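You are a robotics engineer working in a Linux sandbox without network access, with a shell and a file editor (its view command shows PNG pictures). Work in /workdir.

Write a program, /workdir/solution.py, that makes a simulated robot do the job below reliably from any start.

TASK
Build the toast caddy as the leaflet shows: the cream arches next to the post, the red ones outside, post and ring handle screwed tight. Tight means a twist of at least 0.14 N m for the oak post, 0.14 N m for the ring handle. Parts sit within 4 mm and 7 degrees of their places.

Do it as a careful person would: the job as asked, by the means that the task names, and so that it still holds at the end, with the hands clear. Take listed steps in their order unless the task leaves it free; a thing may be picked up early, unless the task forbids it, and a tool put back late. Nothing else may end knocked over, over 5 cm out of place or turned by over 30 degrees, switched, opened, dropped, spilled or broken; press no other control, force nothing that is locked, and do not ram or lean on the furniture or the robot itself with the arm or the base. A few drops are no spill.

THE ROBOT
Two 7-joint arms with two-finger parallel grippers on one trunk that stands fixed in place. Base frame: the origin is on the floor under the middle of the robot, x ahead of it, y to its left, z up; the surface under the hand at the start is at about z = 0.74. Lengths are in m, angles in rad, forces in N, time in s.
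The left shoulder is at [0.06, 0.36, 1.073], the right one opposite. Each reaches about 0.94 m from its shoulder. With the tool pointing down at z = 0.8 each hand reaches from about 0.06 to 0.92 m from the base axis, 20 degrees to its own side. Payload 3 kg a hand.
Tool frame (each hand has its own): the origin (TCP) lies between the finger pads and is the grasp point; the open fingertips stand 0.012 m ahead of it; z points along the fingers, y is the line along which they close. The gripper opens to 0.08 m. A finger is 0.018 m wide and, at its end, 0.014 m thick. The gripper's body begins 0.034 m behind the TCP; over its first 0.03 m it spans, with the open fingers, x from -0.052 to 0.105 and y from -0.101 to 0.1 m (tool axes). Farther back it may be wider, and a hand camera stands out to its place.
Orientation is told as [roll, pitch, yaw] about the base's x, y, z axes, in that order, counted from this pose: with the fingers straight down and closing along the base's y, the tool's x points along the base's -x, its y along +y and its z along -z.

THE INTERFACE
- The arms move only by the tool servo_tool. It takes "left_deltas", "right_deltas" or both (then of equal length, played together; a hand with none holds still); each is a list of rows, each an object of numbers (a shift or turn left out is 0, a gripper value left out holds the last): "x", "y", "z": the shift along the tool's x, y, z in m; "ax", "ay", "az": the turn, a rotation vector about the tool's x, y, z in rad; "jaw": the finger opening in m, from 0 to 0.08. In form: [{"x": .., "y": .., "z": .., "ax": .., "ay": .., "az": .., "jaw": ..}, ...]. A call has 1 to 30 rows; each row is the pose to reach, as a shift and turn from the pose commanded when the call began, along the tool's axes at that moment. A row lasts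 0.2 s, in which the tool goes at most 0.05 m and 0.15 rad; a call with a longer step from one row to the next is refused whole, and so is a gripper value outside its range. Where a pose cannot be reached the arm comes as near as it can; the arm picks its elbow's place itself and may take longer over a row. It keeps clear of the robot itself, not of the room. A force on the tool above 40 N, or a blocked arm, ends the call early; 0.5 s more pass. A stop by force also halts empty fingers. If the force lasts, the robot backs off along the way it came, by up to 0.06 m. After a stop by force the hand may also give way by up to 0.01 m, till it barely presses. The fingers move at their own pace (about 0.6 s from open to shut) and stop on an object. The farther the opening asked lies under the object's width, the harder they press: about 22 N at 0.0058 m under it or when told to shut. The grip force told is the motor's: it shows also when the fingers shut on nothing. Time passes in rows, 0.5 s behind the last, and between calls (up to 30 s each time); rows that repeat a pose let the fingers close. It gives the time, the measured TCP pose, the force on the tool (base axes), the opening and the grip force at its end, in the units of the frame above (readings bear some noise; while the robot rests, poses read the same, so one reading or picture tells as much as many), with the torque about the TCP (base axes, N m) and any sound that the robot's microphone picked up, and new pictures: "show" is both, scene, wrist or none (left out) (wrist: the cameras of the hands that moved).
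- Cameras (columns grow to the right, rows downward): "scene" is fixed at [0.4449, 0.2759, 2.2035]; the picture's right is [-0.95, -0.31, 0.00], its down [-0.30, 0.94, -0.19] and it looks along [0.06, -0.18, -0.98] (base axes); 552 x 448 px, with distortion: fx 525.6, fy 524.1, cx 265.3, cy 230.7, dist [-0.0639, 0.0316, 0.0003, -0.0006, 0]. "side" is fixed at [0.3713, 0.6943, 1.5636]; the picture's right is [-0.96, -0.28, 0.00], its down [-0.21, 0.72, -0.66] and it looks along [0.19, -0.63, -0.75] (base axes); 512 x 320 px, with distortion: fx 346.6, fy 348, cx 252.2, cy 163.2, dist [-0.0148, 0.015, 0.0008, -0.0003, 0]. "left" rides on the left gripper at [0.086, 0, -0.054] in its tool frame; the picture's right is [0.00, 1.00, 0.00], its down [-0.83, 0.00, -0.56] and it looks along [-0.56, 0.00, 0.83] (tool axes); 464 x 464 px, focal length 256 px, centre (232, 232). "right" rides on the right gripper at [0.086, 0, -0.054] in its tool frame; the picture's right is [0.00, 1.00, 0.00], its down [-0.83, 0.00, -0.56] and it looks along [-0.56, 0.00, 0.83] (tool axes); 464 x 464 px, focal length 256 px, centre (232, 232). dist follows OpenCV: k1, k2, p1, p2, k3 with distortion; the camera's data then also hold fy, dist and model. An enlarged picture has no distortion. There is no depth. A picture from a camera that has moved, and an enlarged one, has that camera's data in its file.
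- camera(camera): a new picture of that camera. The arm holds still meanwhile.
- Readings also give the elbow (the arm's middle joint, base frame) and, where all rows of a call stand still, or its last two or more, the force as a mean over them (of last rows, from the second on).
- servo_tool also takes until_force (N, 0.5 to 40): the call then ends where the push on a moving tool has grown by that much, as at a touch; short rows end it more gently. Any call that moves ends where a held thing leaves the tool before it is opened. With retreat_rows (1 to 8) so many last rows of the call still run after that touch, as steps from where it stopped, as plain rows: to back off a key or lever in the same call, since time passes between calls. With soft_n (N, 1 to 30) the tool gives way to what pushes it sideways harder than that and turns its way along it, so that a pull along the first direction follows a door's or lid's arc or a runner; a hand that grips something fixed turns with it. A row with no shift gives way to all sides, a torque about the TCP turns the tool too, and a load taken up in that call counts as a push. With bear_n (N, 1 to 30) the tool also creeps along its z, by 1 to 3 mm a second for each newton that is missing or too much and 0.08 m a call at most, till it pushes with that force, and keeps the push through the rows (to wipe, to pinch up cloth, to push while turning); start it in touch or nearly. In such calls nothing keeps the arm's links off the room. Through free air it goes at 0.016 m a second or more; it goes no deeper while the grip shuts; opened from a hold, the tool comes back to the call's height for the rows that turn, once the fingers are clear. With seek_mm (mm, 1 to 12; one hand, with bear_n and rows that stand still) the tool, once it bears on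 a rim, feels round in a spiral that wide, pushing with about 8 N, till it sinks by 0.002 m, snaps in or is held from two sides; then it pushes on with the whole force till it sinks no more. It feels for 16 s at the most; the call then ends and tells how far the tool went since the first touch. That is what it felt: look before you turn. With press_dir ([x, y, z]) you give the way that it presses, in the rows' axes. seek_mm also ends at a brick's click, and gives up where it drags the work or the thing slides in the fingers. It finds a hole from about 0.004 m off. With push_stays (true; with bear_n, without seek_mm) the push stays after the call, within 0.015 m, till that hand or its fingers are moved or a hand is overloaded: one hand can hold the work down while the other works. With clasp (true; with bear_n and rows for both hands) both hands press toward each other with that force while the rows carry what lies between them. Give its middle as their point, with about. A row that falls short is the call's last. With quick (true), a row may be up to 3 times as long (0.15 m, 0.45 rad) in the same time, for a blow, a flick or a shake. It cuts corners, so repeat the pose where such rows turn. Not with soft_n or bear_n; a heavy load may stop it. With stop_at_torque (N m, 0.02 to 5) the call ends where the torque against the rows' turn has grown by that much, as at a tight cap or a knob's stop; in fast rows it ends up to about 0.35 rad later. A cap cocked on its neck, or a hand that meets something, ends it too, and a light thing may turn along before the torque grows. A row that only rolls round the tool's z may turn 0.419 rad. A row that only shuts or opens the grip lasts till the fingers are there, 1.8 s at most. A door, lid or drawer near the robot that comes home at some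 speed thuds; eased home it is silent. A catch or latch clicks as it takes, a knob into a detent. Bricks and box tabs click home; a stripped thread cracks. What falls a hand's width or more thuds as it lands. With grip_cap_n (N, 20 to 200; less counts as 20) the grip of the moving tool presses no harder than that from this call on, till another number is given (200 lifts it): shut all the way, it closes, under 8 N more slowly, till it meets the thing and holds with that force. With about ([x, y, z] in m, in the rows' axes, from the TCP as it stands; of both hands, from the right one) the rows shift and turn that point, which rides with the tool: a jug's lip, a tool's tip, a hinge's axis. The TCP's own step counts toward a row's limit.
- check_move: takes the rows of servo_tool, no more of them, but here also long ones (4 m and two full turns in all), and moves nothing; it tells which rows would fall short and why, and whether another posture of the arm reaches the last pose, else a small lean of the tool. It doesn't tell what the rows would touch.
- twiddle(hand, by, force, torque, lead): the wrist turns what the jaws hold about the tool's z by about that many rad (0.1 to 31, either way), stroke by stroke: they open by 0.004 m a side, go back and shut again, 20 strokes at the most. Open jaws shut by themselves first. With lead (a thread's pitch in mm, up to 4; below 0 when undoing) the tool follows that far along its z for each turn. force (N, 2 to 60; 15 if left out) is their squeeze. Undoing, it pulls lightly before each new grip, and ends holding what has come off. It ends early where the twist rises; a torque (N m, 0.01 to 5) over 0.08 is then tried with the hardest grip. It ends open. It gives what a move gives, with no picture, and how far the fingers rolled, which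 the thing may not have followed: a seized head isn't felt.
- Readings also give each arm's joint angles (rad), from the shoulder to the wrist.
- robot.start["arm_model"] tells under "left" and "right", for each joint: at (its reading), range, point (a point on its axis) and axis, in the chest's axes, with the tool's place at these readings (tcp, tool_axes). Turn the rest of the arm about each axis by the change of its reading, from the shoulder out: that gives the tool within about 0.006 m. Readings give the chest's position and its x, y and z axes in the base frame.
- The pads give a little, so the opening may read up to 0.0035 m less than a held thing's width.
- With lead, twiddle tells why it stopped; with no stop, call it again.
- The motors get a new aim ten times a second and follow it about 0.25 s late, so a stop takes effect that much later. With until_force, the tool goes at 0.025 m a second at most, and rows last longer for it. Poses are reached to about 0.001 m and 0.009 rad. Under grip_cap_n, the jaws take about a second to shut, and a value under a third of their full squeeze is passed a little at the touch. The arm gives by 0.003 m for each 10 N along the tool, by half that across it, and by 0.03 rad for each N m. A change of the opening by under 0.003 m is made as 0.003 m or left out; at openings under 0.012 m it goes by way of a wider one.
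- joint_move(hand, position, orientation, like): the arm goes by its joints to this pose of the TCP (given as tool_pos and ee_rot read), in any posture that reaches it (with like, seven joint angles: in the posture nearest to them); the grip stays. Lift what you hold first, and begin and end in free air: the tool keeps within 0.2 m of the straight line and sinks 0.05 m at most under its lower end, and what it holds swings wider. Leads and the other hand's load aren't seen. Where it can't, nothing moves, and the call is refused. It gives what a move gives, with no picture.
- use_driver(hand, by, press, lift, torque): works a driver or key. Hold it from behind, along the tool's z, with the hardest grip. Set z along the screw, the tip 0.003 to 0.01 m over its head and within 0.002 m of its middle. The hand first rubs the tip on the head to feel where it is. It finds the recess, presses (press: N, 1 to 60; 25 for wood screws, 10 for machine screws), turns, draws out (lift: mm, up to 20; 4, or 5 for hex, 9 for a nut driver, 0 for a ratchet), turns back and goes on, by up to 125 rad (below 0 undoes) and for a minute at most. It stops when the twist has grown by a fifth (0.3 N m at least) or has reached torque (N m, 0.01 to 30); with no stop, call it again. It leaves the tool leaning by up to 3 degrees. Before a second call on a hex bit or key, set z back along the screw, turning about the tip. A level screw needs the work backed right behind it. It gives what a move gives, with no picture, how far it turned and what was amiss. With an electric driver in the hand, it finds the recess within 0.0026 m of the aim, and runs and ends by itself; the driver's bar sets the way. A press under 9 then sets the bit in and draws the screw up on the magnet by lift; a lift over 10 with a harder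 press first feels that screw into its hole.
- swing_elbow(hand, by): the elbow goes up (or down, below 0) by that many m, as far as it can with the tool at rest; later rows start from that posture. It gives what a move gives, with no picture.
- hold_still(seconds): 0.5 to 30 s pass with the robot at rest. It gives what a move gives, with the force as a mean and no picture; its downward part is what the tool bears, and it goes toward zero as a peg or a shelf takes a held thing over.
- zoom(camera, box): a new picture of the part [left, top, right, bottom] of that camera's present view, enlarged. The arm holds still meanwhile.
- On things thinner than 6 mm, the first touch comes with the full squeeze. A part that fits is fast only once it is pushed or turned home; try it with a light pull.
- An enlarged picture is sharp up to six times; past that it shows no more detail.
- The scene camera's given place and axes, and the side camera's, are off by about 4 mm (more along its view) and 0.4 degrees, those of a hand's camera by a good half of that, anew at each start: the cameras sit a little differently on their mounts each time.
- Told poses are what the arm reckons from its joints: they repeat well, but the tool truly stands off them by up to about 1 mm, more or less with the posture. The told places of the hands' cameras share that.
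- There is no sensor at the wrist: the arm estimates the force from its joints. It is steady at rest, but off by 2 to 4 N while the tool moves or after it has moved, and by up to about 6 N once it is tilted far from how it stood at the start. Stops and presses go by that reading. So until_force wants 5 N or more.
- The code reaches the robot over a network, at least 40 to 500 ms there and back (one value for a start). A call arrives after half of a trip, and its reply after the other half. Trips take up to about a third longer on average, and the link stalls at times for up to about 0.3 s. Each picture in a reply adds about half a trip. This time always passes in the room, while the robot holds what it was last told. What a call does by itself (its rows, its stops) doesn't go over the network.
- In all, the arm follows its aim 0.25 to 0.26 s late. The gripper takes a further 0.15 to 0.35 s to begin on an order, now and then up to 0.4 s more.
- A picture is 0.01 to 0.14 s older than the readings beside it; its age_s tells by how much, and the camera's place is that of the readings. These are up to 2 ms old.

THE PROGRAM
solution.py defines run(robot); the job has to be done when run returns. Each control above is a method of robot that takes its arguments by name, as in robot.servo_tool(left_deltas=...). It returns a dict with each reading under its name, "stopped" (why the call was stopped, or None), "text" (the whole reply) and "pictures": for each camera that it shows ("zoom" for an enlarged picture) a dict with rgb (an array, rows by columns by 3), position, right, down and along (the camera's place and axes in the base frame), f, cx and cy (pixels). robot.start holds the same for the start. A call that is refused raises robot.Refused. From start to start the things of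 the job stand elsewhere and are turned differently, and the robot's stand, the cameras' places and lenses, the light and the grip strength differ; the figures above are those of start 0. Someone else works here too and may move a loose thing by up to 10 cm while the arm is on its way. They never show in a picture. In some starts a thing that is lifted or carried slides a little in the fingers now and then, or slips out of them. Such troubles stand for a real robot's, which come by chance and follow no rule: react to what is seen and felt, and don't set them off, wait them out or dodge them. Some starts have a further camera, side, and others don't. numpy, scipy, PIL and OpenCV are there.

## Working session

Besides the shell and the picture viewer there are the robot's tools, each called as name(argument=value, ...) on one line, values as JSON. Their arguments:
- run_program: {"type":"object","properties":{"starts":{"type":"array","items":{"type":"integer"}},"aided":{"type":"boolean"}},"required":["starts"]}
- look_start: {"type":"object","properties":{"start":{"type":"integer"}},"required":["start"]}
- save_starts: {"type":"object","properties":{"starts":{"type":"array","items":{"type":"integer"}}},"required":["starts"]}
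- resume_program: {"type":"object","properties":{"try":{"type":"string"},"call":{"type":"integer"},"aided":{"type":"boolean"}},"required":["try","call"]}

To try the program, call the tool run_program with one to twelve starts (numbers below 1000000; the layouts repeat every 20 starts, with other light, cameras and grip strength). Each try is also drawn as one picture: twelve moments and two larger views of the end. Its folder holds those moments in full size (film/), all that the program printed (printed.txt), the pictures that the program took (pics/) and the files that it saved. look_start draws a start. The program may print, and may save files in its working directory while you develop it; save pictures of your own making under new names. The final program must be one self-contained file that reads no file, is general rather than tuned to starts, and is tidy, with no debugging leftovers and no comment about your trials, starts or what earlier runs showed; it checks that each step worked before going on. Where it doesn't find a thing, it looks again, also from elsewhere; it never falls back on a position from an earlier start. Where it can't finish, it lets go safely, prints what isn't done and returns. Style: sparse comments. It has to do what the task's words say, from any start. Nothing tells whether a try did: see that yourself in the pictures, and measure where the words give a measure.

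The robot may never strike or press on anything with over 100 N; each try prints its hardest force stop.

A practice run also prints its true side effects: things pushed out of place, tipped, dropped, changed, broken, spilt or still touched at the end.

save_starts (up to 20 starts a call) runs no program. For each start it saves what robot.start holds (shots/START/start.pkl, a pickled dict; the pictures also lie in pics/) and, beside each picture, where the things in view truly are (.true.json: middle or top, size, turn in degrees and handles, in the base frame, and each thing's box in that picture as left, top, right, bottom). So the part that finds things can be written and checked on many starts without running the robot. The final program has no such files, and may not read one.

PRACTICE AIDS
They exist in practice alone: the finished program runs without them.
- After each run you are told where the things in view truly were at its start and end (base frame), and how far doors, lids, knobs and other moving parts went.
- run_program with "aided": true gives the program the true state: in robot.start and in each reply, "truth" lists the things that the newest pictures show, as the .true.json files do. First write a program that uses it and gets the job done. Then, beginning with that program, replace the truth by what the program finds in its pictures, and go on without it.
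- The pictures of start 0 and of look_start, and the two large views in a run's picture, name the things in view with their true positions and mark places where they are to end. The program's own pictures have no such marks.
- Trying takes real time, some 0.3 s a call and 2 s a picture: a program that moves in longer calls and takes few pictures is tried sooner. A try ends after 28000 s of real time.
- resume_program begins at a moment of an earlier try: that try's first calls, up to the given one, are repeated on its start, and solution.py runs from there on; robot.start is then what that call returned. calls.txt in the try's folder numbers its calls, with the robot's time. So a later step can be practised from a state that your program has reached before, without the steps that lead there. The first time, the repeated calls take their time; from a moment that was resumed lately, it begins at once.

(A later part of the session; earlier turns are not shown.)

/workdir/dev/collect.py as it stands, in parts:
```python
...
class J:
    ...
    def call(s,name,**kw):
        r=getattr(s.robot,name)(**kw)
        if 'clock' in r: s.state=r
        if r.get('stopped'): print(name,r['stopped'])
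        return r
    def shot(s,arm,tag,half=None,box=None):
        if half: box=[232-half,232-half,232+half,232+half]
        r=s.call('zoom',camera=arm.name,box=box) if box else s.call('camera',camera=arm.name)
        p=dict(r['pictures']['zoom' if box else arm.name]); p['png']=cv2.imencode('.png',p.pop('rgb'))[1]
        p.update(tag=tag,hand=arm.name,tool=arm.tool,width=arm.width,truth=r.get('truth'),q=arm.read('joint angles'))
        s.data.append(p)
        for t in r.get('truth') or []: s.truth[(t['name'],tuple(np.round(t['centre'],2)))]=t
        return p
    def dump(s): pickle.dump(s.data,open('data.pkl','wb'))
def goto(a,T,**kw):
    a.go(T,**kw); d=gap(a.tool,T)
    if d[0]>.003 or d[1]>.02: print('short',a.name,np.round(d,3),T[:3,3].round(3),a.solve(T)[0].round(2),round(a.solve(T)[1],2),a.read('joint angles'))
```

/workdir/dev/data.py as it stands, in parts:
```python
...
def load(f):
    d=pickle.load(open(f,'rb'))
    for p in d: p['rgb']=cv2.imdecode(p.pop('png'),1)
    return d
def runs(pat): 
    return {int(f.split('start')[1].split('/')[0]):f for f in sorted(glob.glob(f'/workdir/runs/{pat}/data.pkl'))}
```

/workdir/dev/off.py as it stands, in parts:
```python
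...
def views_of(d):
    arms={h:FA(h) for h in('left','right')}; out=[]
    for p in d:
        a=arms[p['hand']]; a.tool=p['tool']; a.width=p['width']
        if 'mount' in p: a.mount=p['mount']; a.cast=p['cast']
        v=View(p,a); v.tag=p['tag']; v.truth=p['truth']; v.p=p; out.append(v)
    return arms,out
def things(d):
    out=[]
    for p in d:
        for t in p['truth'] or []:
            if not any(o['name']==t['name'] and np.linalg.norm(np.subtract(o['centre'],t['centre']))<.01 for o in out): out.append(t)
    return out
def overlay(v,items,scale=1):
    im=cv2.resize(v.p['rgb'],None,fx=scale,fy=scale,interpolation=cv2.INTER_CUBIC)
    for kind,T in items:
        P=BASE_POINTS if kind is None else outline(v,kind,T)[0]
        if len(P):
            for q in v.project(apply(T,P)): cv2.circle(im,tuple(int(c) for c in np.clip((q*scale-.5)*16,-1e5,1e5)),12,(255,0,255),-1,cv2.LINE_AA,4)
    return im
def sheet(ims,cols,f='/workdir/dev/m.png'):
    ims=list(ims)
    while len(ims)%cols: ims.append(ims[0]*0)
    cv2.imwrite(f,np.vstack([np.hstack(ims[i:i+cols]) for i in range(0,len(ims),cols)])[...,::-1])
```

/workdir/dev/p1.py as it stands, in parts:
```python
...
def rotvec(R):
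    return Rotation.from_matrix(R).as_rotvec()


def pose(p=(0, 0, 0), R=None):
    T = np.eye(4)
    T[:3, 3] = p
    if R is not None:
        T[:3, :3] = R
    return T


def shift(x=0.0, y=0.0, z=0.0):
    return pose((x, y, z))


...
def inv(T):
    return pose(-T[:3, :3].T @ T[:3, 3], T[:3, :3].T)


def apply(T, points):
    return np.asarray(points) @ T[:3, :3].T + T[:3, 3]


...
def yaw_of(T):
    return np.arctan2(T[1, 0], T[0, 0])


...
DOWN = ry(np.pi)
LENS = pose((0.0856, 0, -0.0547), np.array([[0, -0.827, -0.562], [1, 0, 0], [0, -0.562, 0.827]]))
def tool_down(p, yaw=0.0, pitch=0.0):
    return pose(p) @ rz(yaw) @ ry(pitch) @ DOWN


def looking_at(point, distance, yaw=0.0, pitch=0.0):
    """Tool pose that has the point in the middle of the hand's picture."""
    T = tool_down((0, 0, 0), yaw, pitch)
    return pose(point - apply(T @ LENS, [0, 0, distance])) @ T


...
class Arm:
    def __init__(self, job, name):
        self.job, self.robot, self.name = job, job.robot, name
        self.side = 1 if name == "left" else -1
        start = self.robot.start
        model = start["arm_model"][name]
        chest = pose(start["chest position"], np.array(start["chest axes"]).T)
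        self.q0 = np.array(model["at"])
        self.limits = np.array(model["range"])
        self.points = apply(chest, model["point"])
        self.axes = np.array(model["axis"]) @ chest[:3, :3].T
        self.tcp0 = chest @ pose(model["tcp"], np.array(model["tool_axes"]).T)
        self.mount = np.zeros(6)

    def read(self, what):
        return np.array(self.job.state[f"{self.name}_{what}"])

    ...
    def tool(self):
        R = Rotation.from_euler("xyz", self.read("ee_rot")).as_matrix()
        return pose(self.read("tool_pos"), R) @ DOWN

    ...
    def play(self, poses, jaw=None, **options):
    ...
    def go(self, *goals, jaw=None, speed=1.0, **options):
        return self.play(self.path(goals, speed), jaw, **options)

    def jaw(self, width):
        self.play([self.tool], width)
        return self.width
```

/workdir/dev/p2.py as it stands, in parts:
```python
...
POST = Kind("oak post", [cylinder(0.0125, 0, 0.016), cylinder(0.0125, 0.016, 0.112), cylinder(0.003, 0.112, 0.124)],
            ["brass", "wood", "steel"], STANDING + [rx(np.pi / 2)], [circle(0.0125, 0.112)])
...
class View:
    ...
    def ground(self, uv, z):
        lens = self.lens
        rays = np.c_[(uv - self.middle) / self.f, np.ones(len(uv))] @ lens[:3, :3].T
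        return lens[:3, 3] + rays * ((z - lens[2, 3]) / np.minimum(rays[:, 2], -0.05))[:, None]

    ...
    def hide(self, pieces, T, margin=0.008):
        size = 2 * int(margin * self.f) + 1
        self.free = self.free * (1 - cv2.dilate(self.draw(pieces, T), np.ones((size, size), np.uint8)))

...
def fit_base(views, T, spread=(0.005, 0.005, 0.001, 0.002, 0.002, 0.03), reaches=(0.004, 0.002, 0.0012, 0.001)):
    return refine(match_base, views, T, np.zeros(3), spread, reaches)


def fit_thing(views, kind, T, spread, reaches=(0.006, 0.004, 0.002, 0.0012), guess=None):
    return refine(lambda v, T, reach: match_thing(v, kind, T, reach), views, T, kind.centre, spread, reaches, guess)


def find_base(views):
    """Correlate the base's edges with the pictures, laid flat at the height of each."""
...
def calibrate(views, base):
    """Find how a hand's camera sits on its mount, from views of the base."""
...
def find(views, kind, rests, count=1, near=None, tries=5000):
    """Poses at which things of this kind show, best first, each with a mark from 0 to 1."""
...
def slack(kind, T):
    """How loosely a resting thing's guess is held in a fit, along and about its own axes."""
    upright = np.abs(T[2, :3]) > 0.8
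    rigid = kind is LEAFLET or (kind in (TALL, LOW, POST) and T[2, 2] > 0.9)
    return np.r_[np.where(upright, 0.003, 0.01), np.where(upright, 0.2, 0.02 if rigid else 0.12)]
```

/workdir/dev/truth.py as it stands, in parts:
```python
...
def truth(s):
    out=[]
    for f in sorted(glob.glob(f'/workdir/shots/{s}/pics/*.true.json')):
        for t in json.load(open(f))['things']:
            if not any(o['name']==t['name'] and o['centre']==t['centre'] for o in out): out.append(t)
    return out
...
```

```bash
cd /workdir/dev && cat off.py data.py collect.py t_find.py t_base.py mont.py
```

```text
import sys,time; sys.path.insert(0,'/workdir/dev')
import os
for f in ('p1','p2','p3','p4','p5'):
    if os.path.exists(f'/workdir/dev/{f}.py'): exec(compile(open(f'/workdir/dev/{f}.py').read(),f,'exec'))
from data import load,runs
np.set_printoptions(suppress=True,linewidth=170,precision=2)
class FA:
    def __init__(s,name): s.name=name; s.mount=np.zeros(6); s.cast=np.zeros(2)
def views_of(d):
    arms={h:FA(h) for h in('left','right')}; out=[]
    for p in d:
        a=arms[p['hand']]; a.tool=p['tool']; a.width=p['width']
        if 'mount' in p: a.mount=p['mount']; a.cast=p['cast']
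        v=View(p,a); v.tag=p['tag']; v.truth=p['truth']; v.p=p; out.append(v)
    return arms,out
def things(d):
    out=[]
    for p in d:
        for t in p['truth'] or []:
            if not any(o['name']==t['name'] and np.linalg.norm(np.subtract(o['centre'],t['centre']))<.01 for o in out): out.append(t)
    return out
def overlay(v,items,scale=1):
    im=cv2.resize(v.p['rgb'],None,fx=scale,fy=scale,interpolation=cv2.INTER_CUBIC)
    for kind,T in items:
        P=BASE_POINTS if kind is None else outline(v,kind,T)[0]
        if len(P):
            for q in v.project(apply(T,P)): cv2.circle(im,tuple(int(c) for c in np.clip((q*scale-.5)*16,-1e5,1e5)),12,(255,0,255),-1,cv2.LINE_AA,4)
    return im
def sheet(ims,cols,f='/workdir/dev/m.png'):
    ims=list(ims)
    while len(ims)%cols: ims.append(ims[0]*0)
    cv2.imwrite(f,np.vstack([np.hstack(ims[i:i+cols]) for i in range(0,len(ims),cols)])[...,::-1])
import pickle,glob,cv2,numpy as np
def load(f):
    d=pickle.load(open(f,'rb'))
    for p in d: p['rgb']=cv2.imdecode(p.pop('png'),1)
    return d
def runs(pat): 
    return {int(f.split('start')[1].split('/')[0]):f for f in sorted(glob.glob(f'/workdir/runs/{pat}/data.pkl'))}
import pickle
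class J:
    def __init__(s,robot):
        s.robot=robot; s.state=dict(robot.start); s.L=Arm(s,'left'); s.R=Arm(s,'right'); s.data=[]; s.truth={}
    def call(s,name,**kw):
        r=getattr(s.robot,name)(**kw)
        if 'clock' in r: s.state=r
        if r.get('stopped'): print(name,r['stopped'])
        return r
    def shot(s,arm,tag,half=None,box=None):
        if half: box=[232-half,232-half,232+half,232+half]
        r=s.call('zoom',camera=arm.name,box=box) if box else s.call('camera',camera=arm.name)
        p=dict(r['pictures']['zoom' if box else arm.name]); p['png']=cv2.imencode('.png',p.pop('rgb'))[1]
        p.update(tag=tag,hand=arm.name,tool=arm.tool,width=arm.width,truth=r.get('truth'),q=arm.read('joint angles'))
        s.data.append(p)
        for t in r.get('truth') or []: s.truth[(t['name'],tuple(np.round(t['centre'],2)))]=t
        return p
    def dump(s): pickle.dump(s.data,open('data.pkl','wb'))
def goto(a,T,**kw):
    a.go(T,**kw); d=gap(a.tool,T)
    if d[0]>.003 or d[1]>.02: print('short',a.name,np.round(d,3),T[:3,3].round(3),a.solve(T)[0].round(2),round(a.solve(T)[1],2),a.read('joint angles'))
from off import *
import pickle
cal=pickle.load(open('cal005.pkl','rb'))
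K={'tall arch':TALL,'low arch':LOW,'oak post':POST,'crumb tray':TRAY,'butter pot':BUTTER,'jam pot':JAM,'ring handle':RING,'toast caddy leaflet':LEAFLET}
ims=[]
for s,f in runs('005*').items():
    if len(sys.argv)>1 and str(s) not in sys.argv: continue
    d=load(f); arms,vs=views_of(d); th=things(d)
    for h in arms: arms[h].mount=cal[s,h]
    sv=[v for v in vs if v.tag=='survey']; items=[]
    for n in ['toast caddy leaflet']+list(K)[:-1]:
        k=K[n]; tt=[t for t in th if t['name']==n]; t0=time.time()
        r=find(sv,k,k.rests[:1],len(tt)+1); out=[]
        for m,T in r:
            c=apply(T,k.centre); e=min((c-t['centre'] for t in tt),key=np.linalg.norm) if tt else c
            out.append(f'{m:.2f}:{np.linalg.norm(e)*1e3:.0f}')
        items+=[(k,T) for m,T in r[:len(tt)]]
        if k is LEAFLET and r:
            for v in sv: v.hide(k.pieces,r[0][1])
        print(s,n[:9],' '.join(out),f'({time.time()-t0:.1f}s)',end=' | ')
    print()
    ims+=[overlay(v,items) for v in sv]
sheet(ims[:8],4)
from off import *
import pickle
res=[];cal={}
for s,f in runs('005*').items():
    d=load(f); arms,vs=views_of(d); tb=[t for t in things(d) if 'base' in t['name']][0]
    t0=time.time(); T,sh=find_base([v for v in vs if v.tag=='survey'][2:]); t1=time.time()
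    e=lambda T:np.r_[(T[:3,3]-tb['centre']+[0,0,.015])*1e3,(np.degrees(yaw_of(T))-tb['yaw']+90)%180-90]
    print(s,e(T),round(sh,2),round(t1-t0,1))
    for h in arms:
        cv=[v for v in vs if v.tag=='cal' and v.arm.name==h]
        t0=time.time(); B,n=calibrate(cv,T)
        fs=[fit_base([v],B) for v in cv]
        print('   ',h[0],n,arms[h].mount*1e3,e(B),'per view',np.array([(F[:3,3]-B[:3,3])*1e3 for F,_ in fs]).std(0),np.array([a for _,a in fs]),round(time.time()-t0,1))
        cal[s,h]=arms[h].mount
        for v in cv:
            F,_=fit_base([v],B,(.002,.002,.002,.005,.005,.01))
            m=match_base(v,F,.0015); r=m.misses(F)
            for P,w,x in zip(m.points,m.weight,r): res.append((np.argmin(np.linalg.norm(BASE_POINTS-P,axis=1)),w,x))
pickle.dump(cal,open('/workdir/dev/cal005.pkl','wb'))
res=np.array(res); P=BASE_POINTS[res[:,0].astype(int)]; N=BASE_INWARD[res[:,0].astype(int)]
g={}
for p,n,(i,w,x) in zip(P,N,res):
    k=(round(p[2],3),'x',round(abs(p[0]),3),int(n[0]*np.sign(p[0]))) if abs(n[0])==1 else (round(p[2],3),'y',round(abs(p[1]),3),int(n[1]*np.sign(p[1])))
    if abs(p[0])>.121: k=('pot',round(np.hypot(abs(p[0])-POT_X,p[1]),3),int(np.sign(round(n[0]*np.sign(p[0])*.7))))
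    g.setdefault(k,[]).append((w,x))
for k in sorted(g,key=str):
    a=np.array(g[k]); b=a[a[:,0]>.3,1]*1e3; print([str(q) for q in k],len(a),a[:,0].mean().round(2),np.percentile(b,[25,50,75]))
import sys
from PIL import Image, ImageDraw
def mont(out,files,cols=3,scale=1.0):
    ims=[Image.open(f).convert('RGB') for f in files]
    ims=[i.resize((int(i.width*scale),int(i.height*scale)),Image.LANCZOS) for i in ims]
    w=max(i.width for i in ims);h=max(i.height for i in ims)
    W=Image.new('RGB',(w*min(cols,len(ims)),h*((len(ims)+cols-1)//cols)))
    for k,i in enumerate(ims):
        ImageDraw.Draw(i).text((3,3),files[k].split('/')[-1][:-4],fill=(255,0,255))
        W.paste(i,(w*(k%cols),h*(k//cols)))
    W.save(out)
if __name__=='__main__': mont(sys.argv[1],sys.argv[4:],int(sys.argv[2]),float(sys.argv[3]))
```

```bash
cd /workdir/dev && python -c "
from off import *
d=load(runs('005*')[20]); arms,vs=views_of(d)
ims=[v.p['rgb'] for v in vs if v.tag=='survey']
d=load(runs('005*')[28]); arms,vs=views_of(d)
ims+=[v.p['rgb'] for v in vs if v.tag=='survey']
sheet(ims,4)
print([v.tag for v in vs])
for t in things(d): print(t)
"; ls /workdir/runs/005_start20 /workdir/runs/005_start20/film; ls /workdir/shots/0 /workdir/shots/0/pics
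```

```text
['survey', 'survey', 'survey', 'cal', 'cal', 'cal', 'cal', 'tall arch', 'tall arch', 'low arch', 'low arch', 'crumb tray', 'crumb tray', 'butter pot', 'butter pot', 'oak post', 'oak post', 'survey', 'cal', 'cal', 'cal', 'cal', 'tall arch', 'tall arch', 'low arch', 'low arch', 'crumb tray', 'crumb tray', 'jam pot', 'jam pot', 'ring handle', 'ring handle', 'toast caddy leaflet', 'toast caddy leaflet']
{'name': 'toast caddy base', 'centre': [0.48, -0.1, 0.755], 'size': [0.376, 0.136, 0.03], 'yaw': -90.0, 'tilt': 0, 'foot_top_z': [0.74, 0.77]}
{'name': 'tall arch', 'centre': [0.365, 0.21, 0.795], 'size': [0.005, 0.118, 0.095], 'yaw': -85.0, 'tilt': 0, 'foot_top_z': [0.748, 0.843]}
{'name': 'tall arch', 'centre': [0.372, 0.14, 0.795], 'size': [0.005, 0.118, 0.095], 'yaw': -85.0, 'tilt': 0, 'foot_top_z': [0.748, 0.843]}
{'name': 'low arch', 'centre': [0.362, 0.245, 0.785], 'size': [0.005, 0.118, 0.074], 'yaw': -85.0, 'tilt': 0, 'foot_top_z': [0.748, 0.822]}
{'name': 'low arch', 'centre': [0.368, 0.175, 0.785], 'size': [0.005, 0.118, 0.074], 'yaw': -85.0, 'tilt': 0, 'foot_top_z': [0.748, 0.822]}
{'name': 'tall arch', 'centre': [0.364, -0.376, 0.795], 'size': [0.005, 0.118, 0.095], 'yaw': -89.0, 'tilt': 0, 'foot_top_z': [0.748, 0.843]}
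{'name': 'tall arch', 'centre': [0.365, -0.411, 0.795], 'size': [0.005, 0.118, 0.095], 'yaw': -89.0, 'tilt': 0, 'foot_top_z': [0.748, 0.843]}
{'name': 'low arch', 'centre': [0.363, -0.341, 0.785], 'size': [0.005, 0.118, 0.074], 'yaw': -89.0, 'tilt': 0, 'foot_top_z': [0.748, 0.822]}
{'name': 'low arch', 'centre': [0.365, -0.446, 0.785], 'size': [0.005, 0.118, 0.074], 'yaw': -89.0, 'tilt': 0, 'foot_top_z': [0.748, 0.822]}
{'name': 'crumb tray', 'centre': [0.567, 0.21, 0.755], 'size': [0.074, 0.046, 0.015], 'yaw': 166.0, 'tilt': 0, 'foot_top_z': [0.748, 0.763]}
{'name': 'butter pot', 'centre': [0.59, 0.134, 0.768], 'size': [0.052, 0.052, 0.04], 'yaw': 7.0, 'tilt': 0, 'foot_top_z': [0.748, 0.788]}
{'name': 'crumb tray', 'centre': [0.537, -0.348, 0.755], 'size': [0.074, 0.046, 0.015], 'yaw': 0.0, 'tilt': 0, 'foot_top_z': [0.748, 0.763]}
{'name': 'jam pot', 'centre': [0.556, -0.456, 0.768], 'size': [0.052, 0.052, 0.04], 'yaw': -89.0, 'tilt': 0, 'foot_top_z': [0.748, 0.788]}
{'name': 'oak post', 'centre': [0.468, 0.297, 0.81], 'size': [0.025, 0.025, 0.124], 'yaw': -85.0, 'tilt': 0, 'foot_top_z': [0.748, 0.872]}
{'name': 'ring handle', 'centre': [0.341, -0.529, 0.752], 'size': [0.052, 0.025, 0.066], 'yaw': 173.0, 'tilt': 91, 'foot_top_z': [0.739, 0.765]}
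{'name': 'teal drying board', 'centre': [0.44, -0.413, 0.753], 'size': [0.21, 0.31, 0.026], 'yaw': -89.0, 'tilt': 0, 'foot_top_z': [0.74, 0.766]}
{'name': 'teal drying board', 'centre': [0.44, 0.219, 0.753], 'size': [0.21, 0.31, 0.026], 'yaw': -85.0, 'tilt': 0, 'foot_top_z': [0.74, 0.766]}
{'name': 'toast caddy leaflet', 'centre': [0.798, -0.12, 0.873], 'size': [0.42, 0.193, 0.265], 'yaw': -106.0, 'tilt': 0, 'foot_top_z': [0.74, 1.005]}
/workdir/runs/005_start20:
calls.txt
data.pkl
film
film.png
pics
printed.txt
solution.py

/workdir/runs/005_start20/film:
00_0s.png
01_13s.png
02_23s.png
03_35s.png
04_41s.png
05_53s.png
06_59s.png
07_75s.png
08_82s.png
09_93s.png
10_98s.png
11_104s.png
/workdir/shots/0:
pics
start.pkl

/workdir/shots/0/pics:
000_left.json
000_left.png
000_left.true.json
000_right.json
000_right.png
000_right.true.json
000_scene.json
000_scene.png
000_scene.true.json
000_side.json
000_side.png
000_side.true.json
```

View /workdir/dev/m.png

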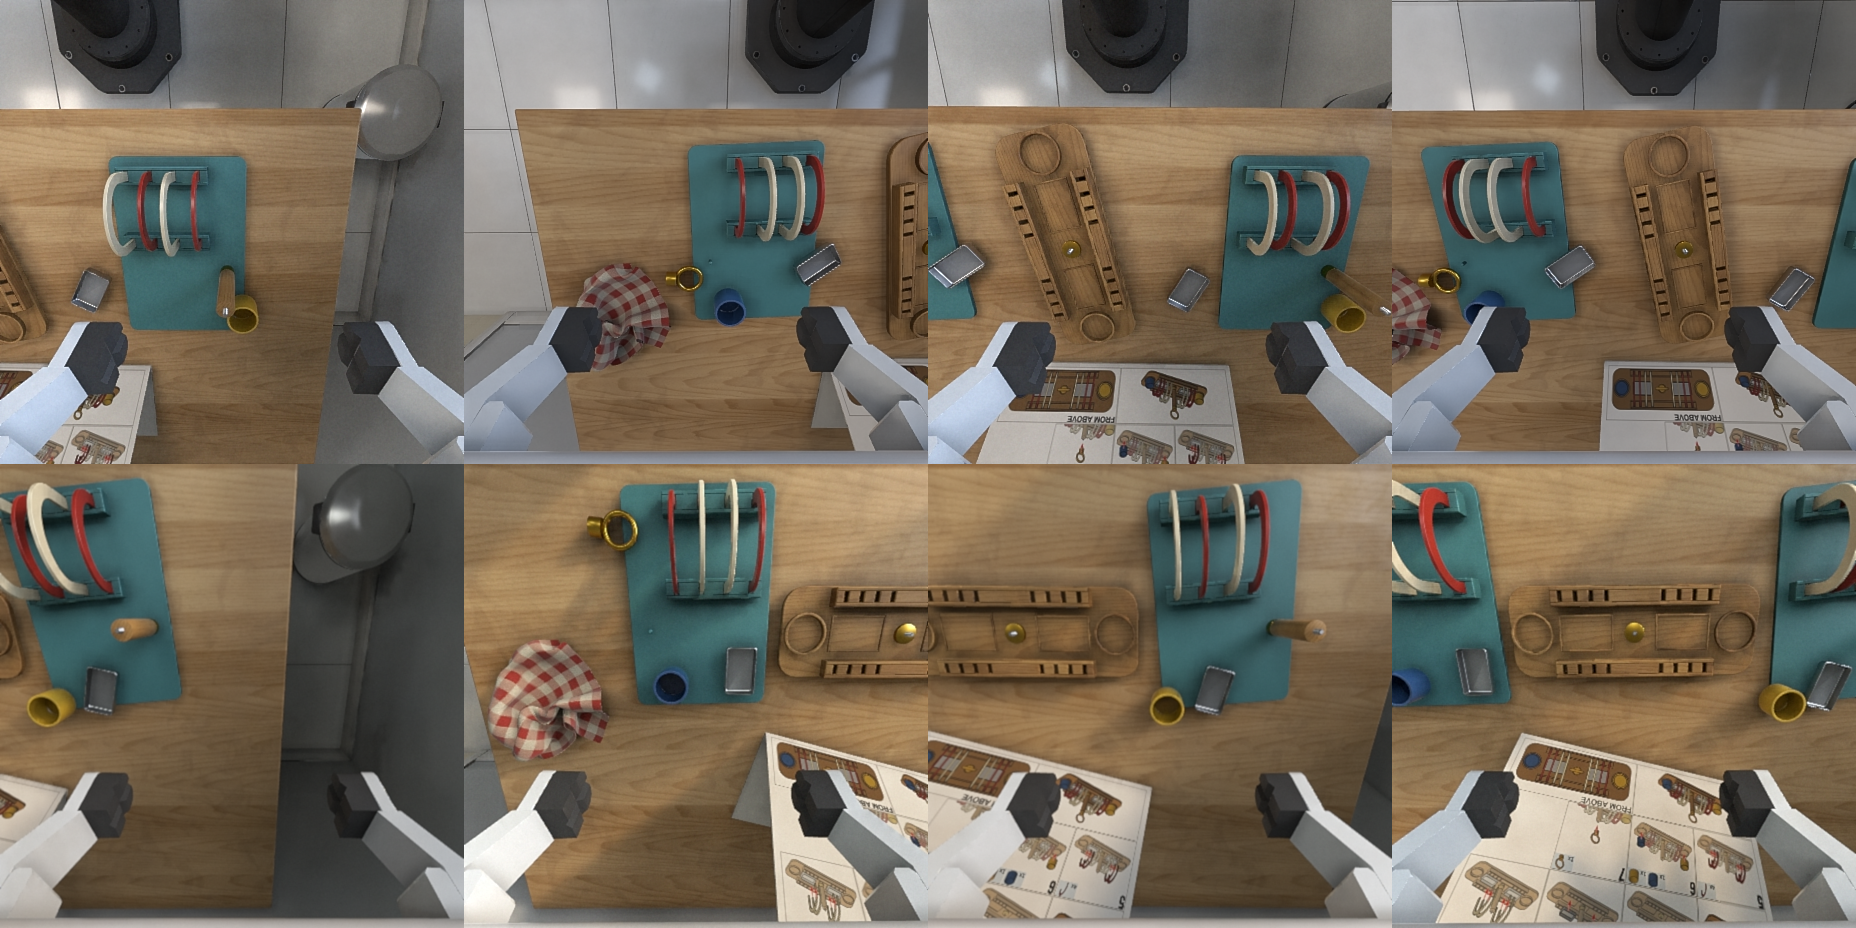

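View /workdir/start0/pics/000_side.png

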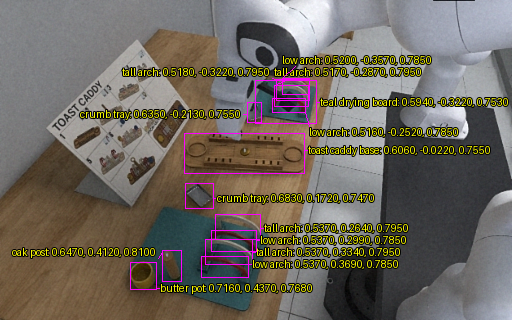

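```bash
cd /workdir/dev && cat > e1.py <<'EOF'
def run(robot):
    np.set_printoptions(suppress=True,linewidth=170,precision=2)
    j=J(robot); a=j.L
    a.go(tool_down((.55,.2,.95),0.5,0))
    T0=a.tool
    def rep(t):
        D=inv(T0)@a.tool; print(t,D[:3,3]*1e3,rotvec(D[:3,:3])*1e3,round(j.state['clock'],1))
    def mv(rows,**k): return j.call('servo_tool',left_deltas=rows,**k)
    for i in range(8): mv([{'y':.0002}]); rep('y+.2')
    for i in range(8): mv([{'y':-.0002}]); rep('y-.2')
    for i in range(3): mv([{'y':.001}]); rep('y+1')
    for i in range(3): mv([{'y':-.001}]); rep('y-1')
    for i in range(5): mv([{'az':.003}]); rep('az+3')
    for i in range(5): mv([{'az':-.003}]); rep('az-3')
    for i in range(3):
        mv([{'z':.005*k} for k in range(1,5)]); rep('z+20')
        mv([{'z':-.005*k} for k in range(1,5)]); rep('z-20')
    for i in range(3):
        mv([{'x':.02,'y':.02,'az':.1}]); mv([{'az':-.1}]); mv([{'x':-.02,'y':-.02}]); rep('away and back')
        rows=[{'x':A*np.cos(k*1.57),'y':A*np.sin(k*1.57),'z':A*np.sin(k*1.57+.8),'az':A*8*np.cos(k*1.57)} for k,A in enumerate(np.linspace(.003,0,12))]
        mv([{k:float(v) for k,v in r.items()} for r in rows]); rep('dither')
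    j.call('hold_still',seconds=3); rep('hold')
    print(j.state['text'])
EOF
cat p1.py collect.py e1.py > ../solution.py
```

```text
(no output)
```

run_program(starts=[0], aided=true)

```text
start 0: the program ran to its end; ended at 55 s after 52 calls; force stops 0; side effects: none; picture: runs/006_start0/film.png
truly, at the start (base frame, m): toast caddy base middle [0.606, -0.022, 0.755], turned 12.0 degrees; tall arch middle [0.537, 0.334, 0.795], turned -90.0 degrees; tall arch middle [0.537, 0.264, 0.795], turned -90.0 degrees; low arch middle [0.537, 0.369, 0.785], turned -90.0 degrees; low arch middle [0.537, 0.299, 0.785], turned -90.0 degrees; tall arch middle [0.517, -0.287, 0.795], turned -88.0 degrees; tall arch middle [0.518, -0.322, 0.795], turned -88.0 degrees; low arch middle [0.516, -0.252, 0.785], turned -88.0 degrees; low arch middle [0.52, -0.357, 0.785], turned -88.0 degrees; crumb tray middle [0.683, 0.172, 0.747], turned -29.0 degrees; butter pot middle [0.716, 0.437, 0.768], turned -101.0 degrees; crumb tray middle [0.635, -0.213, 0.755], turned 123.0 degrees; jam pot middle [0.71, -0.362, 0.768], turned -88.0 degrees; oak post middle [0.647, 0.412, 0.81], turned -90.0 degrees; ring handle middle [0.664, -0.439, 0.752], turned 178.0 degrees; teal drying board middle [0.594, -0.322, 0.753], turned -88.0 degrees
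truly, at the end (base frame, m): toast caddy base middle [0.606, -0.022, 0.755], turned 12.0 degrees; tall arch middle [0.537, 0.334, 0.795], turned -90.0 degrees; tall arch middle [0.537, 0.264, 0.795], turned -90.0 degrees; low arch middle [0.537, 0.369, 0.785], turned -90.0 degrees; low arch middle [0.537, 0.299, 0.785], turned -90.0 degrees; tall arch middle [0.517, -0.287, 0.795], turned -88.0 degrees; tall arch middle [0.518, -0.322, 0.795], turned -88.0 degrees; low arch middle [0.516, -0.252, 0.785], turned -88.0 degrees; low arch middle [0.52, -0.357, 0.785], turned -88.0 degrees; crumb tray middle [0.683, 0.172, 0.747], turned -29.0 degrees; butter pot middle [0.716, 0.437, 0.768], turned -101.0 degrees; crumb tray middle [0.635, -0.213, 0.755], turned 123.0 degrees; jam pot middle [0.71, -0.362, 0.768], turned -88.0 degrees; oak post middle [0.647, 0.412, 0.81], turned -90.0 degrees; ring handle middle [0.664, -0.439, 0.752], turned 178.0 degrees; teal drying board middle [0.612, 0.337, 0.753], turned -90.0 degrees
1.01  4.  ] 10.0
y-.2 [-0.07  0.76 -0.5 ] [ 1.01 -1.01  4.  ] 10.8
y-.2 [ 0.02 -0.45 -0.4 ] [ 1.01 -1.01  4.  ] 11.6
y-.2 [-0.03 -0.36 -0.4 ] [ 1.01 -1.01  4.  ] 12.4
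y-.2 [-0.03 -0.36 -0.4 ] [ 1.01 -1.01  4.  ] 13.2
y-.2 [-0.03 -0.36 -0.4 ] [ 1.01 -1.01  4.  ] 14.0
y+1 [-0.35  1.06 -0.4 ] [ 1.01 -1.01  4.  ] 14.8
y+1 [-0.39  1.96 -0.3 ] [ 1.01 -1.01  4.  ] 15.6
y+1 [-0.14  2.55 -0.59] [ 1.01 -1.01  4.  ] 16.3
y-1 [ 0.16  1.57 -0.5 ] [ 1.01 -1.01  4.  ] 17.1
y-1 [ 0.61  0.56 -0.3 ] [ 1.01 -1.01  4.  ] 17.9
y-1 [-0.29 -0.73 -0.4 ] [ 1.01 -1.01  4.  ] 18.7
az+3 [-0.29 -0.73 -0.3 ] [ 1.01 -1.01  4.  ] 19.5
az+3 [-0.29 -0.73 -0.3 ] [ 1.01 -1.01  4.  ] 20.3
az+3 [-0.29 -0.73 -0.3 ] [ 0.04 -2.02 12.  ] 21.1
az+3 [-0.29 -0.73 -0.3 ] [ 0.04 -2.02 12.  ] 21.8
az+3 [-0.29 -0.73 -0.3 ] [ 0.04 -2.02 12.  ] 22.6
az-3 [-0.29 -0.73 -0.3 ] [ 0.04 -2.02 12.  ] 23.4
az-3 [-0.29 -0.73 -0.3 ] [ 0.04 -2.02 12.  ] 24.2
az-3 [-0.29 -0.73 -0.3 ] [ 0.04 -2.02 12.  ] 25.0
az-3 [-0.29 -0.73 -0.3 ] [ 0.01 -2.01  4.  ] 25.8
az-3 [-0.29 -0.73 -0.3 ] [ 0.01 -2.01  4.  ] 26.6
z+20 [-0.32 -0.01 20.  ] [ 0.01 -2.01  4.  ] 27.9
z-20 [-0.04 -0.14 -0.2 ] [ 0.01 -2.01  4.  ] 29.3
z+20 [-0.25 -0.54 20.3 ] [ 0.01 -2.01  4.  ] 30.7
z-20 [ 0.42 -0.34  0.2 ] [ 0.01 -2.01  4.  ] 32.1
z+20 [ 0.19 -0.53 20.4 ] [ 0.01 -2.01  4.  ] 33.5
z-20 [ 0.45  0.02 -0.2 ] [ 0.01 -2.01  4.  ] 34.9
away and back [ 0.33 -0.39 -0.9 ] [-1.    2.   -1.99] 37.2
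dither [ 0.29 -0.53  0.1 ] [-1.99 -0.01  4.  ] 40.2
away and back [0.49 0.15 0.2 ] [-1.  0. -2.] 42.6
dither [-0.3 -0.5 -0.5] [ 1. -1.  2.] 45.6
away and back [ 0.11 -0.62  0.1 ] [-1.  2.  0.] 48.0
dither [-0.11 -0.63  0.1 ] [0.01 0.99 4.  ] 51.0
hold [-0.11 -0.63 -0.  ] [0.01 0.99 4.  ] 54.5
clock: 54.5
left_tool_pos: [0.5502, 0.1998, 0.9498]
left_ee_rot: [0.002, -0.001, 0.497]
left_force: [0.5, 0.4, 0.6]
left_mean force: [0.45, 0.41, 0.61]
left_ft_torque: [-0.17, -0.04, -0.03]
left_gripper_width: 0.0801
left_grasp_force: 0.0
left_joint angles: [0.243, 0.075, 0.073, 2.32, -0.012, 0.749, 0.822]
left_elbow: [0.161, 0.3289, 1.382]
right_tool_pos: [0.5478, -0.2533, 1.0843]
right_ee_rot: [0.0, 0.0, -0.002]
right_force: [0.3, -0.6, -1.3]
right_mean force: [0.34, -0.6, -1.36]
right_ft_torque: [0.09, 0.07, 0.06]
right_gripper_width: 0.0801
right_grasp_force: 0.0
right_joint angles: [0.113, -0.154, 0.098, 2.21, 0.017, 1.084, 0.202]
right_elbow: [0.0922, -0.3479, 1.3981]
chest position: [-0.0, 0.0003, 1.0731]
chest axes: [[1.0, 0.0, 0.0], [0.0, 1.0, 0.0], [0.0, 0.0, 1.0]]
```

```bash
cd /workdir/dev && cat > t_close.py <<'EOF'
from off import *
import pickle
cal=pickle.load(open('cal005.pkl','rb'))
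K={'tall arch':TALL,'low arch':LOW,'oak post':POST,'crumb tray':TRAY,'butter pot':BUTTER,'jam pot':JAM,'ring handle':RING}
ims=[]
for s,f in runs('005*').items():
    if len(sys.argv)>1 and str(s) not in sys.argv: continue
    d=load(f); arms,vs=views_of(d); th=things(d)
    for h in arms: arms[h].mount=cal[s,h]
    print(s,end=' ')
    for h in arms:
      for n,k in K.items():
        cv=[v for v in vs if v.tag==n and v.arm.name==h]
        if not cv: continue
        c0=cv[0].ground(np.array([[232,232.]]),.77)[0]
        t=min([t for t in th if t['name']==n],key=lambda t:np.linalg.norm(t['centre']-c0))
        r=find(cv,k,k.rests[:1],1,near=(np.array(t['centre']),.0),tries=1500)
        if not r: print(n[:6],'none',end='|'); continue
        T,sh=fit_thing(cv,k,r[0][1],slack(k,r[0][1]))
        e=(apply(T,k.centre)-t['centre'])*1e3
        print(n[:6],f'{r[0][0]:.2f} {sh:.2f}',np.round(e,1),end='|')
        ims+=[overlay(v,[(k,T)]) for v in cv]
    print()
sheet([cv2.resize(i,None,fx=.7,fy=.7,interpolation=cv2.INTER_AREA) for i in ims[:20]],5)
EOF
python t_close.py 20 22 28
```

```text
20 tall a 0.78 0.89 [ 1.  -0.9  2.5]|low ar 0.84 0.80 [ 1.  -0.4  2.1]|oak po 0.06 0.20 [61.6 31.  -4.3]|crumb  0.79 0.81 [ 0.4 -1.1  2.8]|butter 0.84 0.89 [ 1.7 -1.6  1.6]|tall a 0.73 0.87 [1.5 1.6 0.7]|low ar 0.85 0.89 [0.2 2.1 0.9]|crumb  0.79 0.81 [1.1 2.1 1.6]|jam po 0.98 0.98 [1.6 2.  0.5]|ring h 0.68 0.73 [ 1.2  2.2 -0.5]|
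22 tall a 0.89 0.89 [-0.4 -0.3 -0. ]|low ar 0.88 0.89 [-0.6 -0.6 -0.7]|oak po none|crumb  0.78 0.81 [-1.5 -0.7  0.8]|butter 0.82 0.80 [-0.5 -0.6  0. ]|tall a 0.91 0.92 [-1.  -0.8  2.6]|low ar 0.82 0.83 [-1.1 -0.6  1.4]|crumb  0.81 0.81 [-0.9 -0.9  1.7]|jam po 0.97 0.89 [-1. -1.  2.]|ring h 0.52 0.56 [-2.3 -1.1 -1.7]|
28 tall a 0.86 0.90 [-0.4 -1.5  1.8]|low ar 0.83 0.88 [-0.6 -1.5  1. ]|oak po none|crumb  0.68 0.77 [-0.3 -1.5  1.4]|butter 0.82 0.85 [ 0.1 -1.6  0.8]|tall a 0.80 0.84 [  0.2 -35.7   1.3]|low ar 0.83 0.86 [-0.4 -0.5  0.6]|crumb  0.73 0.74 [-0.3  0.   0.9]|jam po 0.99 0.99 [-0.4  0.6  0.8]|ring h 0.70 0.74 [ 0.7  0.7 -1.4]|
```

View /workdir/dev/m.png

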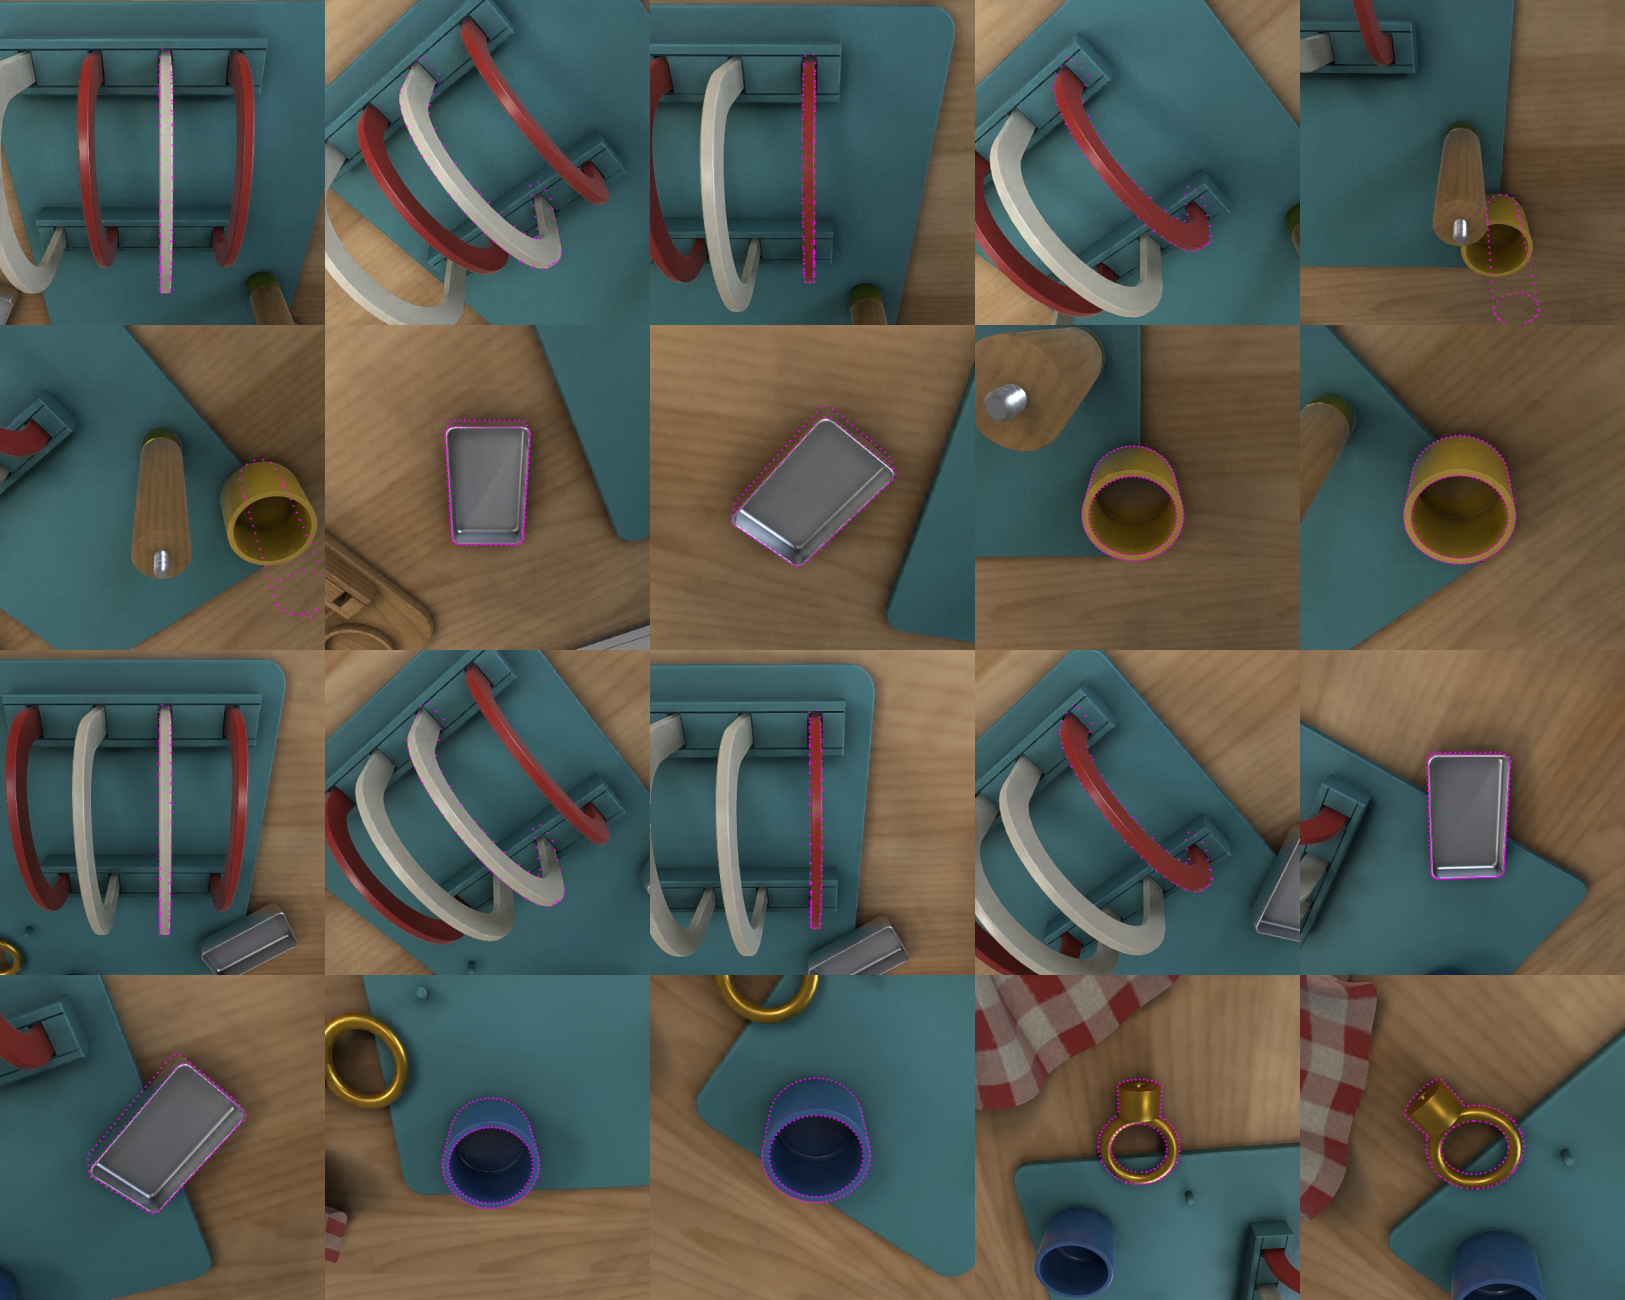

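```bash
cd /workdir/dev
sed -i 's/        self.mount = np.zeros(6)/        self.mount, self.cast = np.zeros(6), np.zeros(2)/' p1.py
cat > exp.py <<'EOF'
np.set_printoptions(suppress=True,linewidth=170,precision=2)
def view(j,a,tag,box=None,around=None,r=None):
    if around is not None:
        L=a.tool@LENS; q=apply(inv(L),around); c=q[:2]/q[2]*256+232; h=min(232,max(39,r/q[2]*256))
        c=np.clip(c,h,464-h); box=[int(x) for x in (c[0]-h,c[1]-h,c[0]-h+2*int(h),c[1]-h+2*int(h))]
    p=j.shot(a,tag,box=box); p['mount']=a.mount; p['cast']=a.cast
    p=dict(p); p['rgb']=cv2.imdecode(p['png'],1)
    return View(p,a)
def setup(robot):
    j=J(robot); vs=[]
    for a in (j.L,j.R):
        goto(a,tool_down((.52,.42*a.side,1.08),0,.3)); view(j,a,'survey')
        goto(a,tool_down((.52,.12*a.side,1.08),0,.3)); vs.append(view(j,a,'survey'))
        goto(a,tool_down((.45,.35*a.side,1.08),0,0))
    B,sh=find_base(vs); j.base={}
    for a in (j.L,j.R):
        cv=[]
        for yaw,pitch,dist in ((0,.3,.3),(-1.3,0,.26),(-2.7,.1,.3),(.9,-.1,.28)):
            goto(a,looking_at(B[:3,3],dist,yaw*a.side,pitch)); cv.append(view(j,a,'cal',[62,0,402,340]))
        j.base[a.name],n=calibrate(cv,B); print('cal',n,a.mount*1e3)
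        goto(a,tool_down((.45,.35*a.side,1.08),0,0))
    return j
def true(j,name,side=None):
    return [t for (n,_),t in j.truth.items() if n==name and (side is None or t['centre'][1]*side>j.base['left'][1,3]*side)]
def close(j,a,kind,T):
    c=apply(T,kind.centre); vs=[]; y0=0
    for dy in (0,-1.0*a.side):
        goto(a,looking_at(c,.24,y0+dy,0.1)); vs.append(view(j,a,kind.name,around=c,r=kind.radius+.03))
    F,sh=fit_thing(vs,kind,T,slack(kind,T)); print('close',kind.name,(F[:3,3]-T[:3,3])*1e3,round(sh,2))
    return F
def say(j,a,tag,ref=None):
    T=a.tool if ref is None else inv(ref)@a.tool
    print(tag,T[:3,3]*1e3,'yaw',round(yaw_of(T@inv(DOWN)),3),'F',a.read('force'),'Tq',a.read('ft_torque'),'w',a.width,j.state.get('stopped'),j.state.get('sound'),j.state['clock'])
def extra(j):
    print('   >>',' | '.join(l for l in j.state['text'].split('\n') if not l.startswith(('left_','right_','chest','clock','truth'))) [:700])
EOF
cat > e2.py <<'EOF'
def run(robot):
    j=setup(robot); a=j.L; B=j.base['left']
    try:
        t=true(j,'oak post')[0]; P=close(j,a,POST,pose(np.array(t['centre'])-[0,0,.062]))
        G=tool_down(P[:3,3]+[0,0,.098],0)
        goto(a,shift(z=.06)@G,jaw=.05); a.go(G,speed=.5); print('w',a.jaw(0))
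        grip=inv(a.tool)@pose(P[:3,3]); grip[:2,3]=0
        a.go(shift(z=.03)@a.tool,speed=.3); say(j,a,'lifted'); a.go(shift(z=.12)@a.tool)
        H=tool_down(B[:3,3]+[0,0,.030+.098+.004],0)
        goto(a,shift(z=.1)@H); goto(a,H)
        o=j.R; goto(o,looking_at(B[:3,3]+[0,0,.03],.3,np.pi/2,-.4))
        v=view(j,a,'hover',around=B[:3,3]+[0,0,.03],r=.09); w=view(j,o,'obs',around=B[:3,3]+[0,0,.03],r=.06)
        v.hide(POST.pieces,a.tool@grip); B2,sh=fit_base([v],B,(.002,.002,.0005,.001,.001,.01)); print('base',(B2[:3,3]-B[:3,3])*1e3,sh)
        v=view(j,a,'hover',around=B[:3,3]+[0,0,.05],r=.06)
        P2,sh=fit_thing([v],POST,a.tool@grip,(.001,.001,.001,.01,.01,.001),(.003,.002,.001)); print('post',(P2[:3,3]-(a.tool@grip)[:3,3])*1e3,sh)
        a.go(shift(*(B2[:2,3]-P2[:2,3]))@a.tool); say(j,a,'hover',B2)
        a.play([shift(z=-.002*k)@a.tool for k in range(1,13)],until_force=6); say(j,a,'down',B2); extra(j)
        view(j,o,'obs',around=B[:3,3]+[0,0,.03],r=.04)
        j.call('servo_tool',left_deltas=[{}]*3,bear_n=10,seek_mm=4); say(j,a,'seek',B2); extra(j)
        view(j,o,'obs',around=B[:3,3]+[0,0,.03],r=.04)
        for k in range(4):
            j.call('twiddle',hand='left',by=20,force=30,torque=.22,lead=1.0); say(j,a,'tw',B2); extra(j)
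            view(j,o,'obs',around=B[:3,3]+[0,0,.03],r=.04)
            if 'twist' in j.state['text'] : break
        print(j.state['text'][:1500])
        a.jaw(.06); a.go(shift(z=.1)@a.tool)
    finally: j.dump()
EOF
cat p1.py p2.py collect.py exp.py e2.py > ../solution.py
```

```text
(no output)
```

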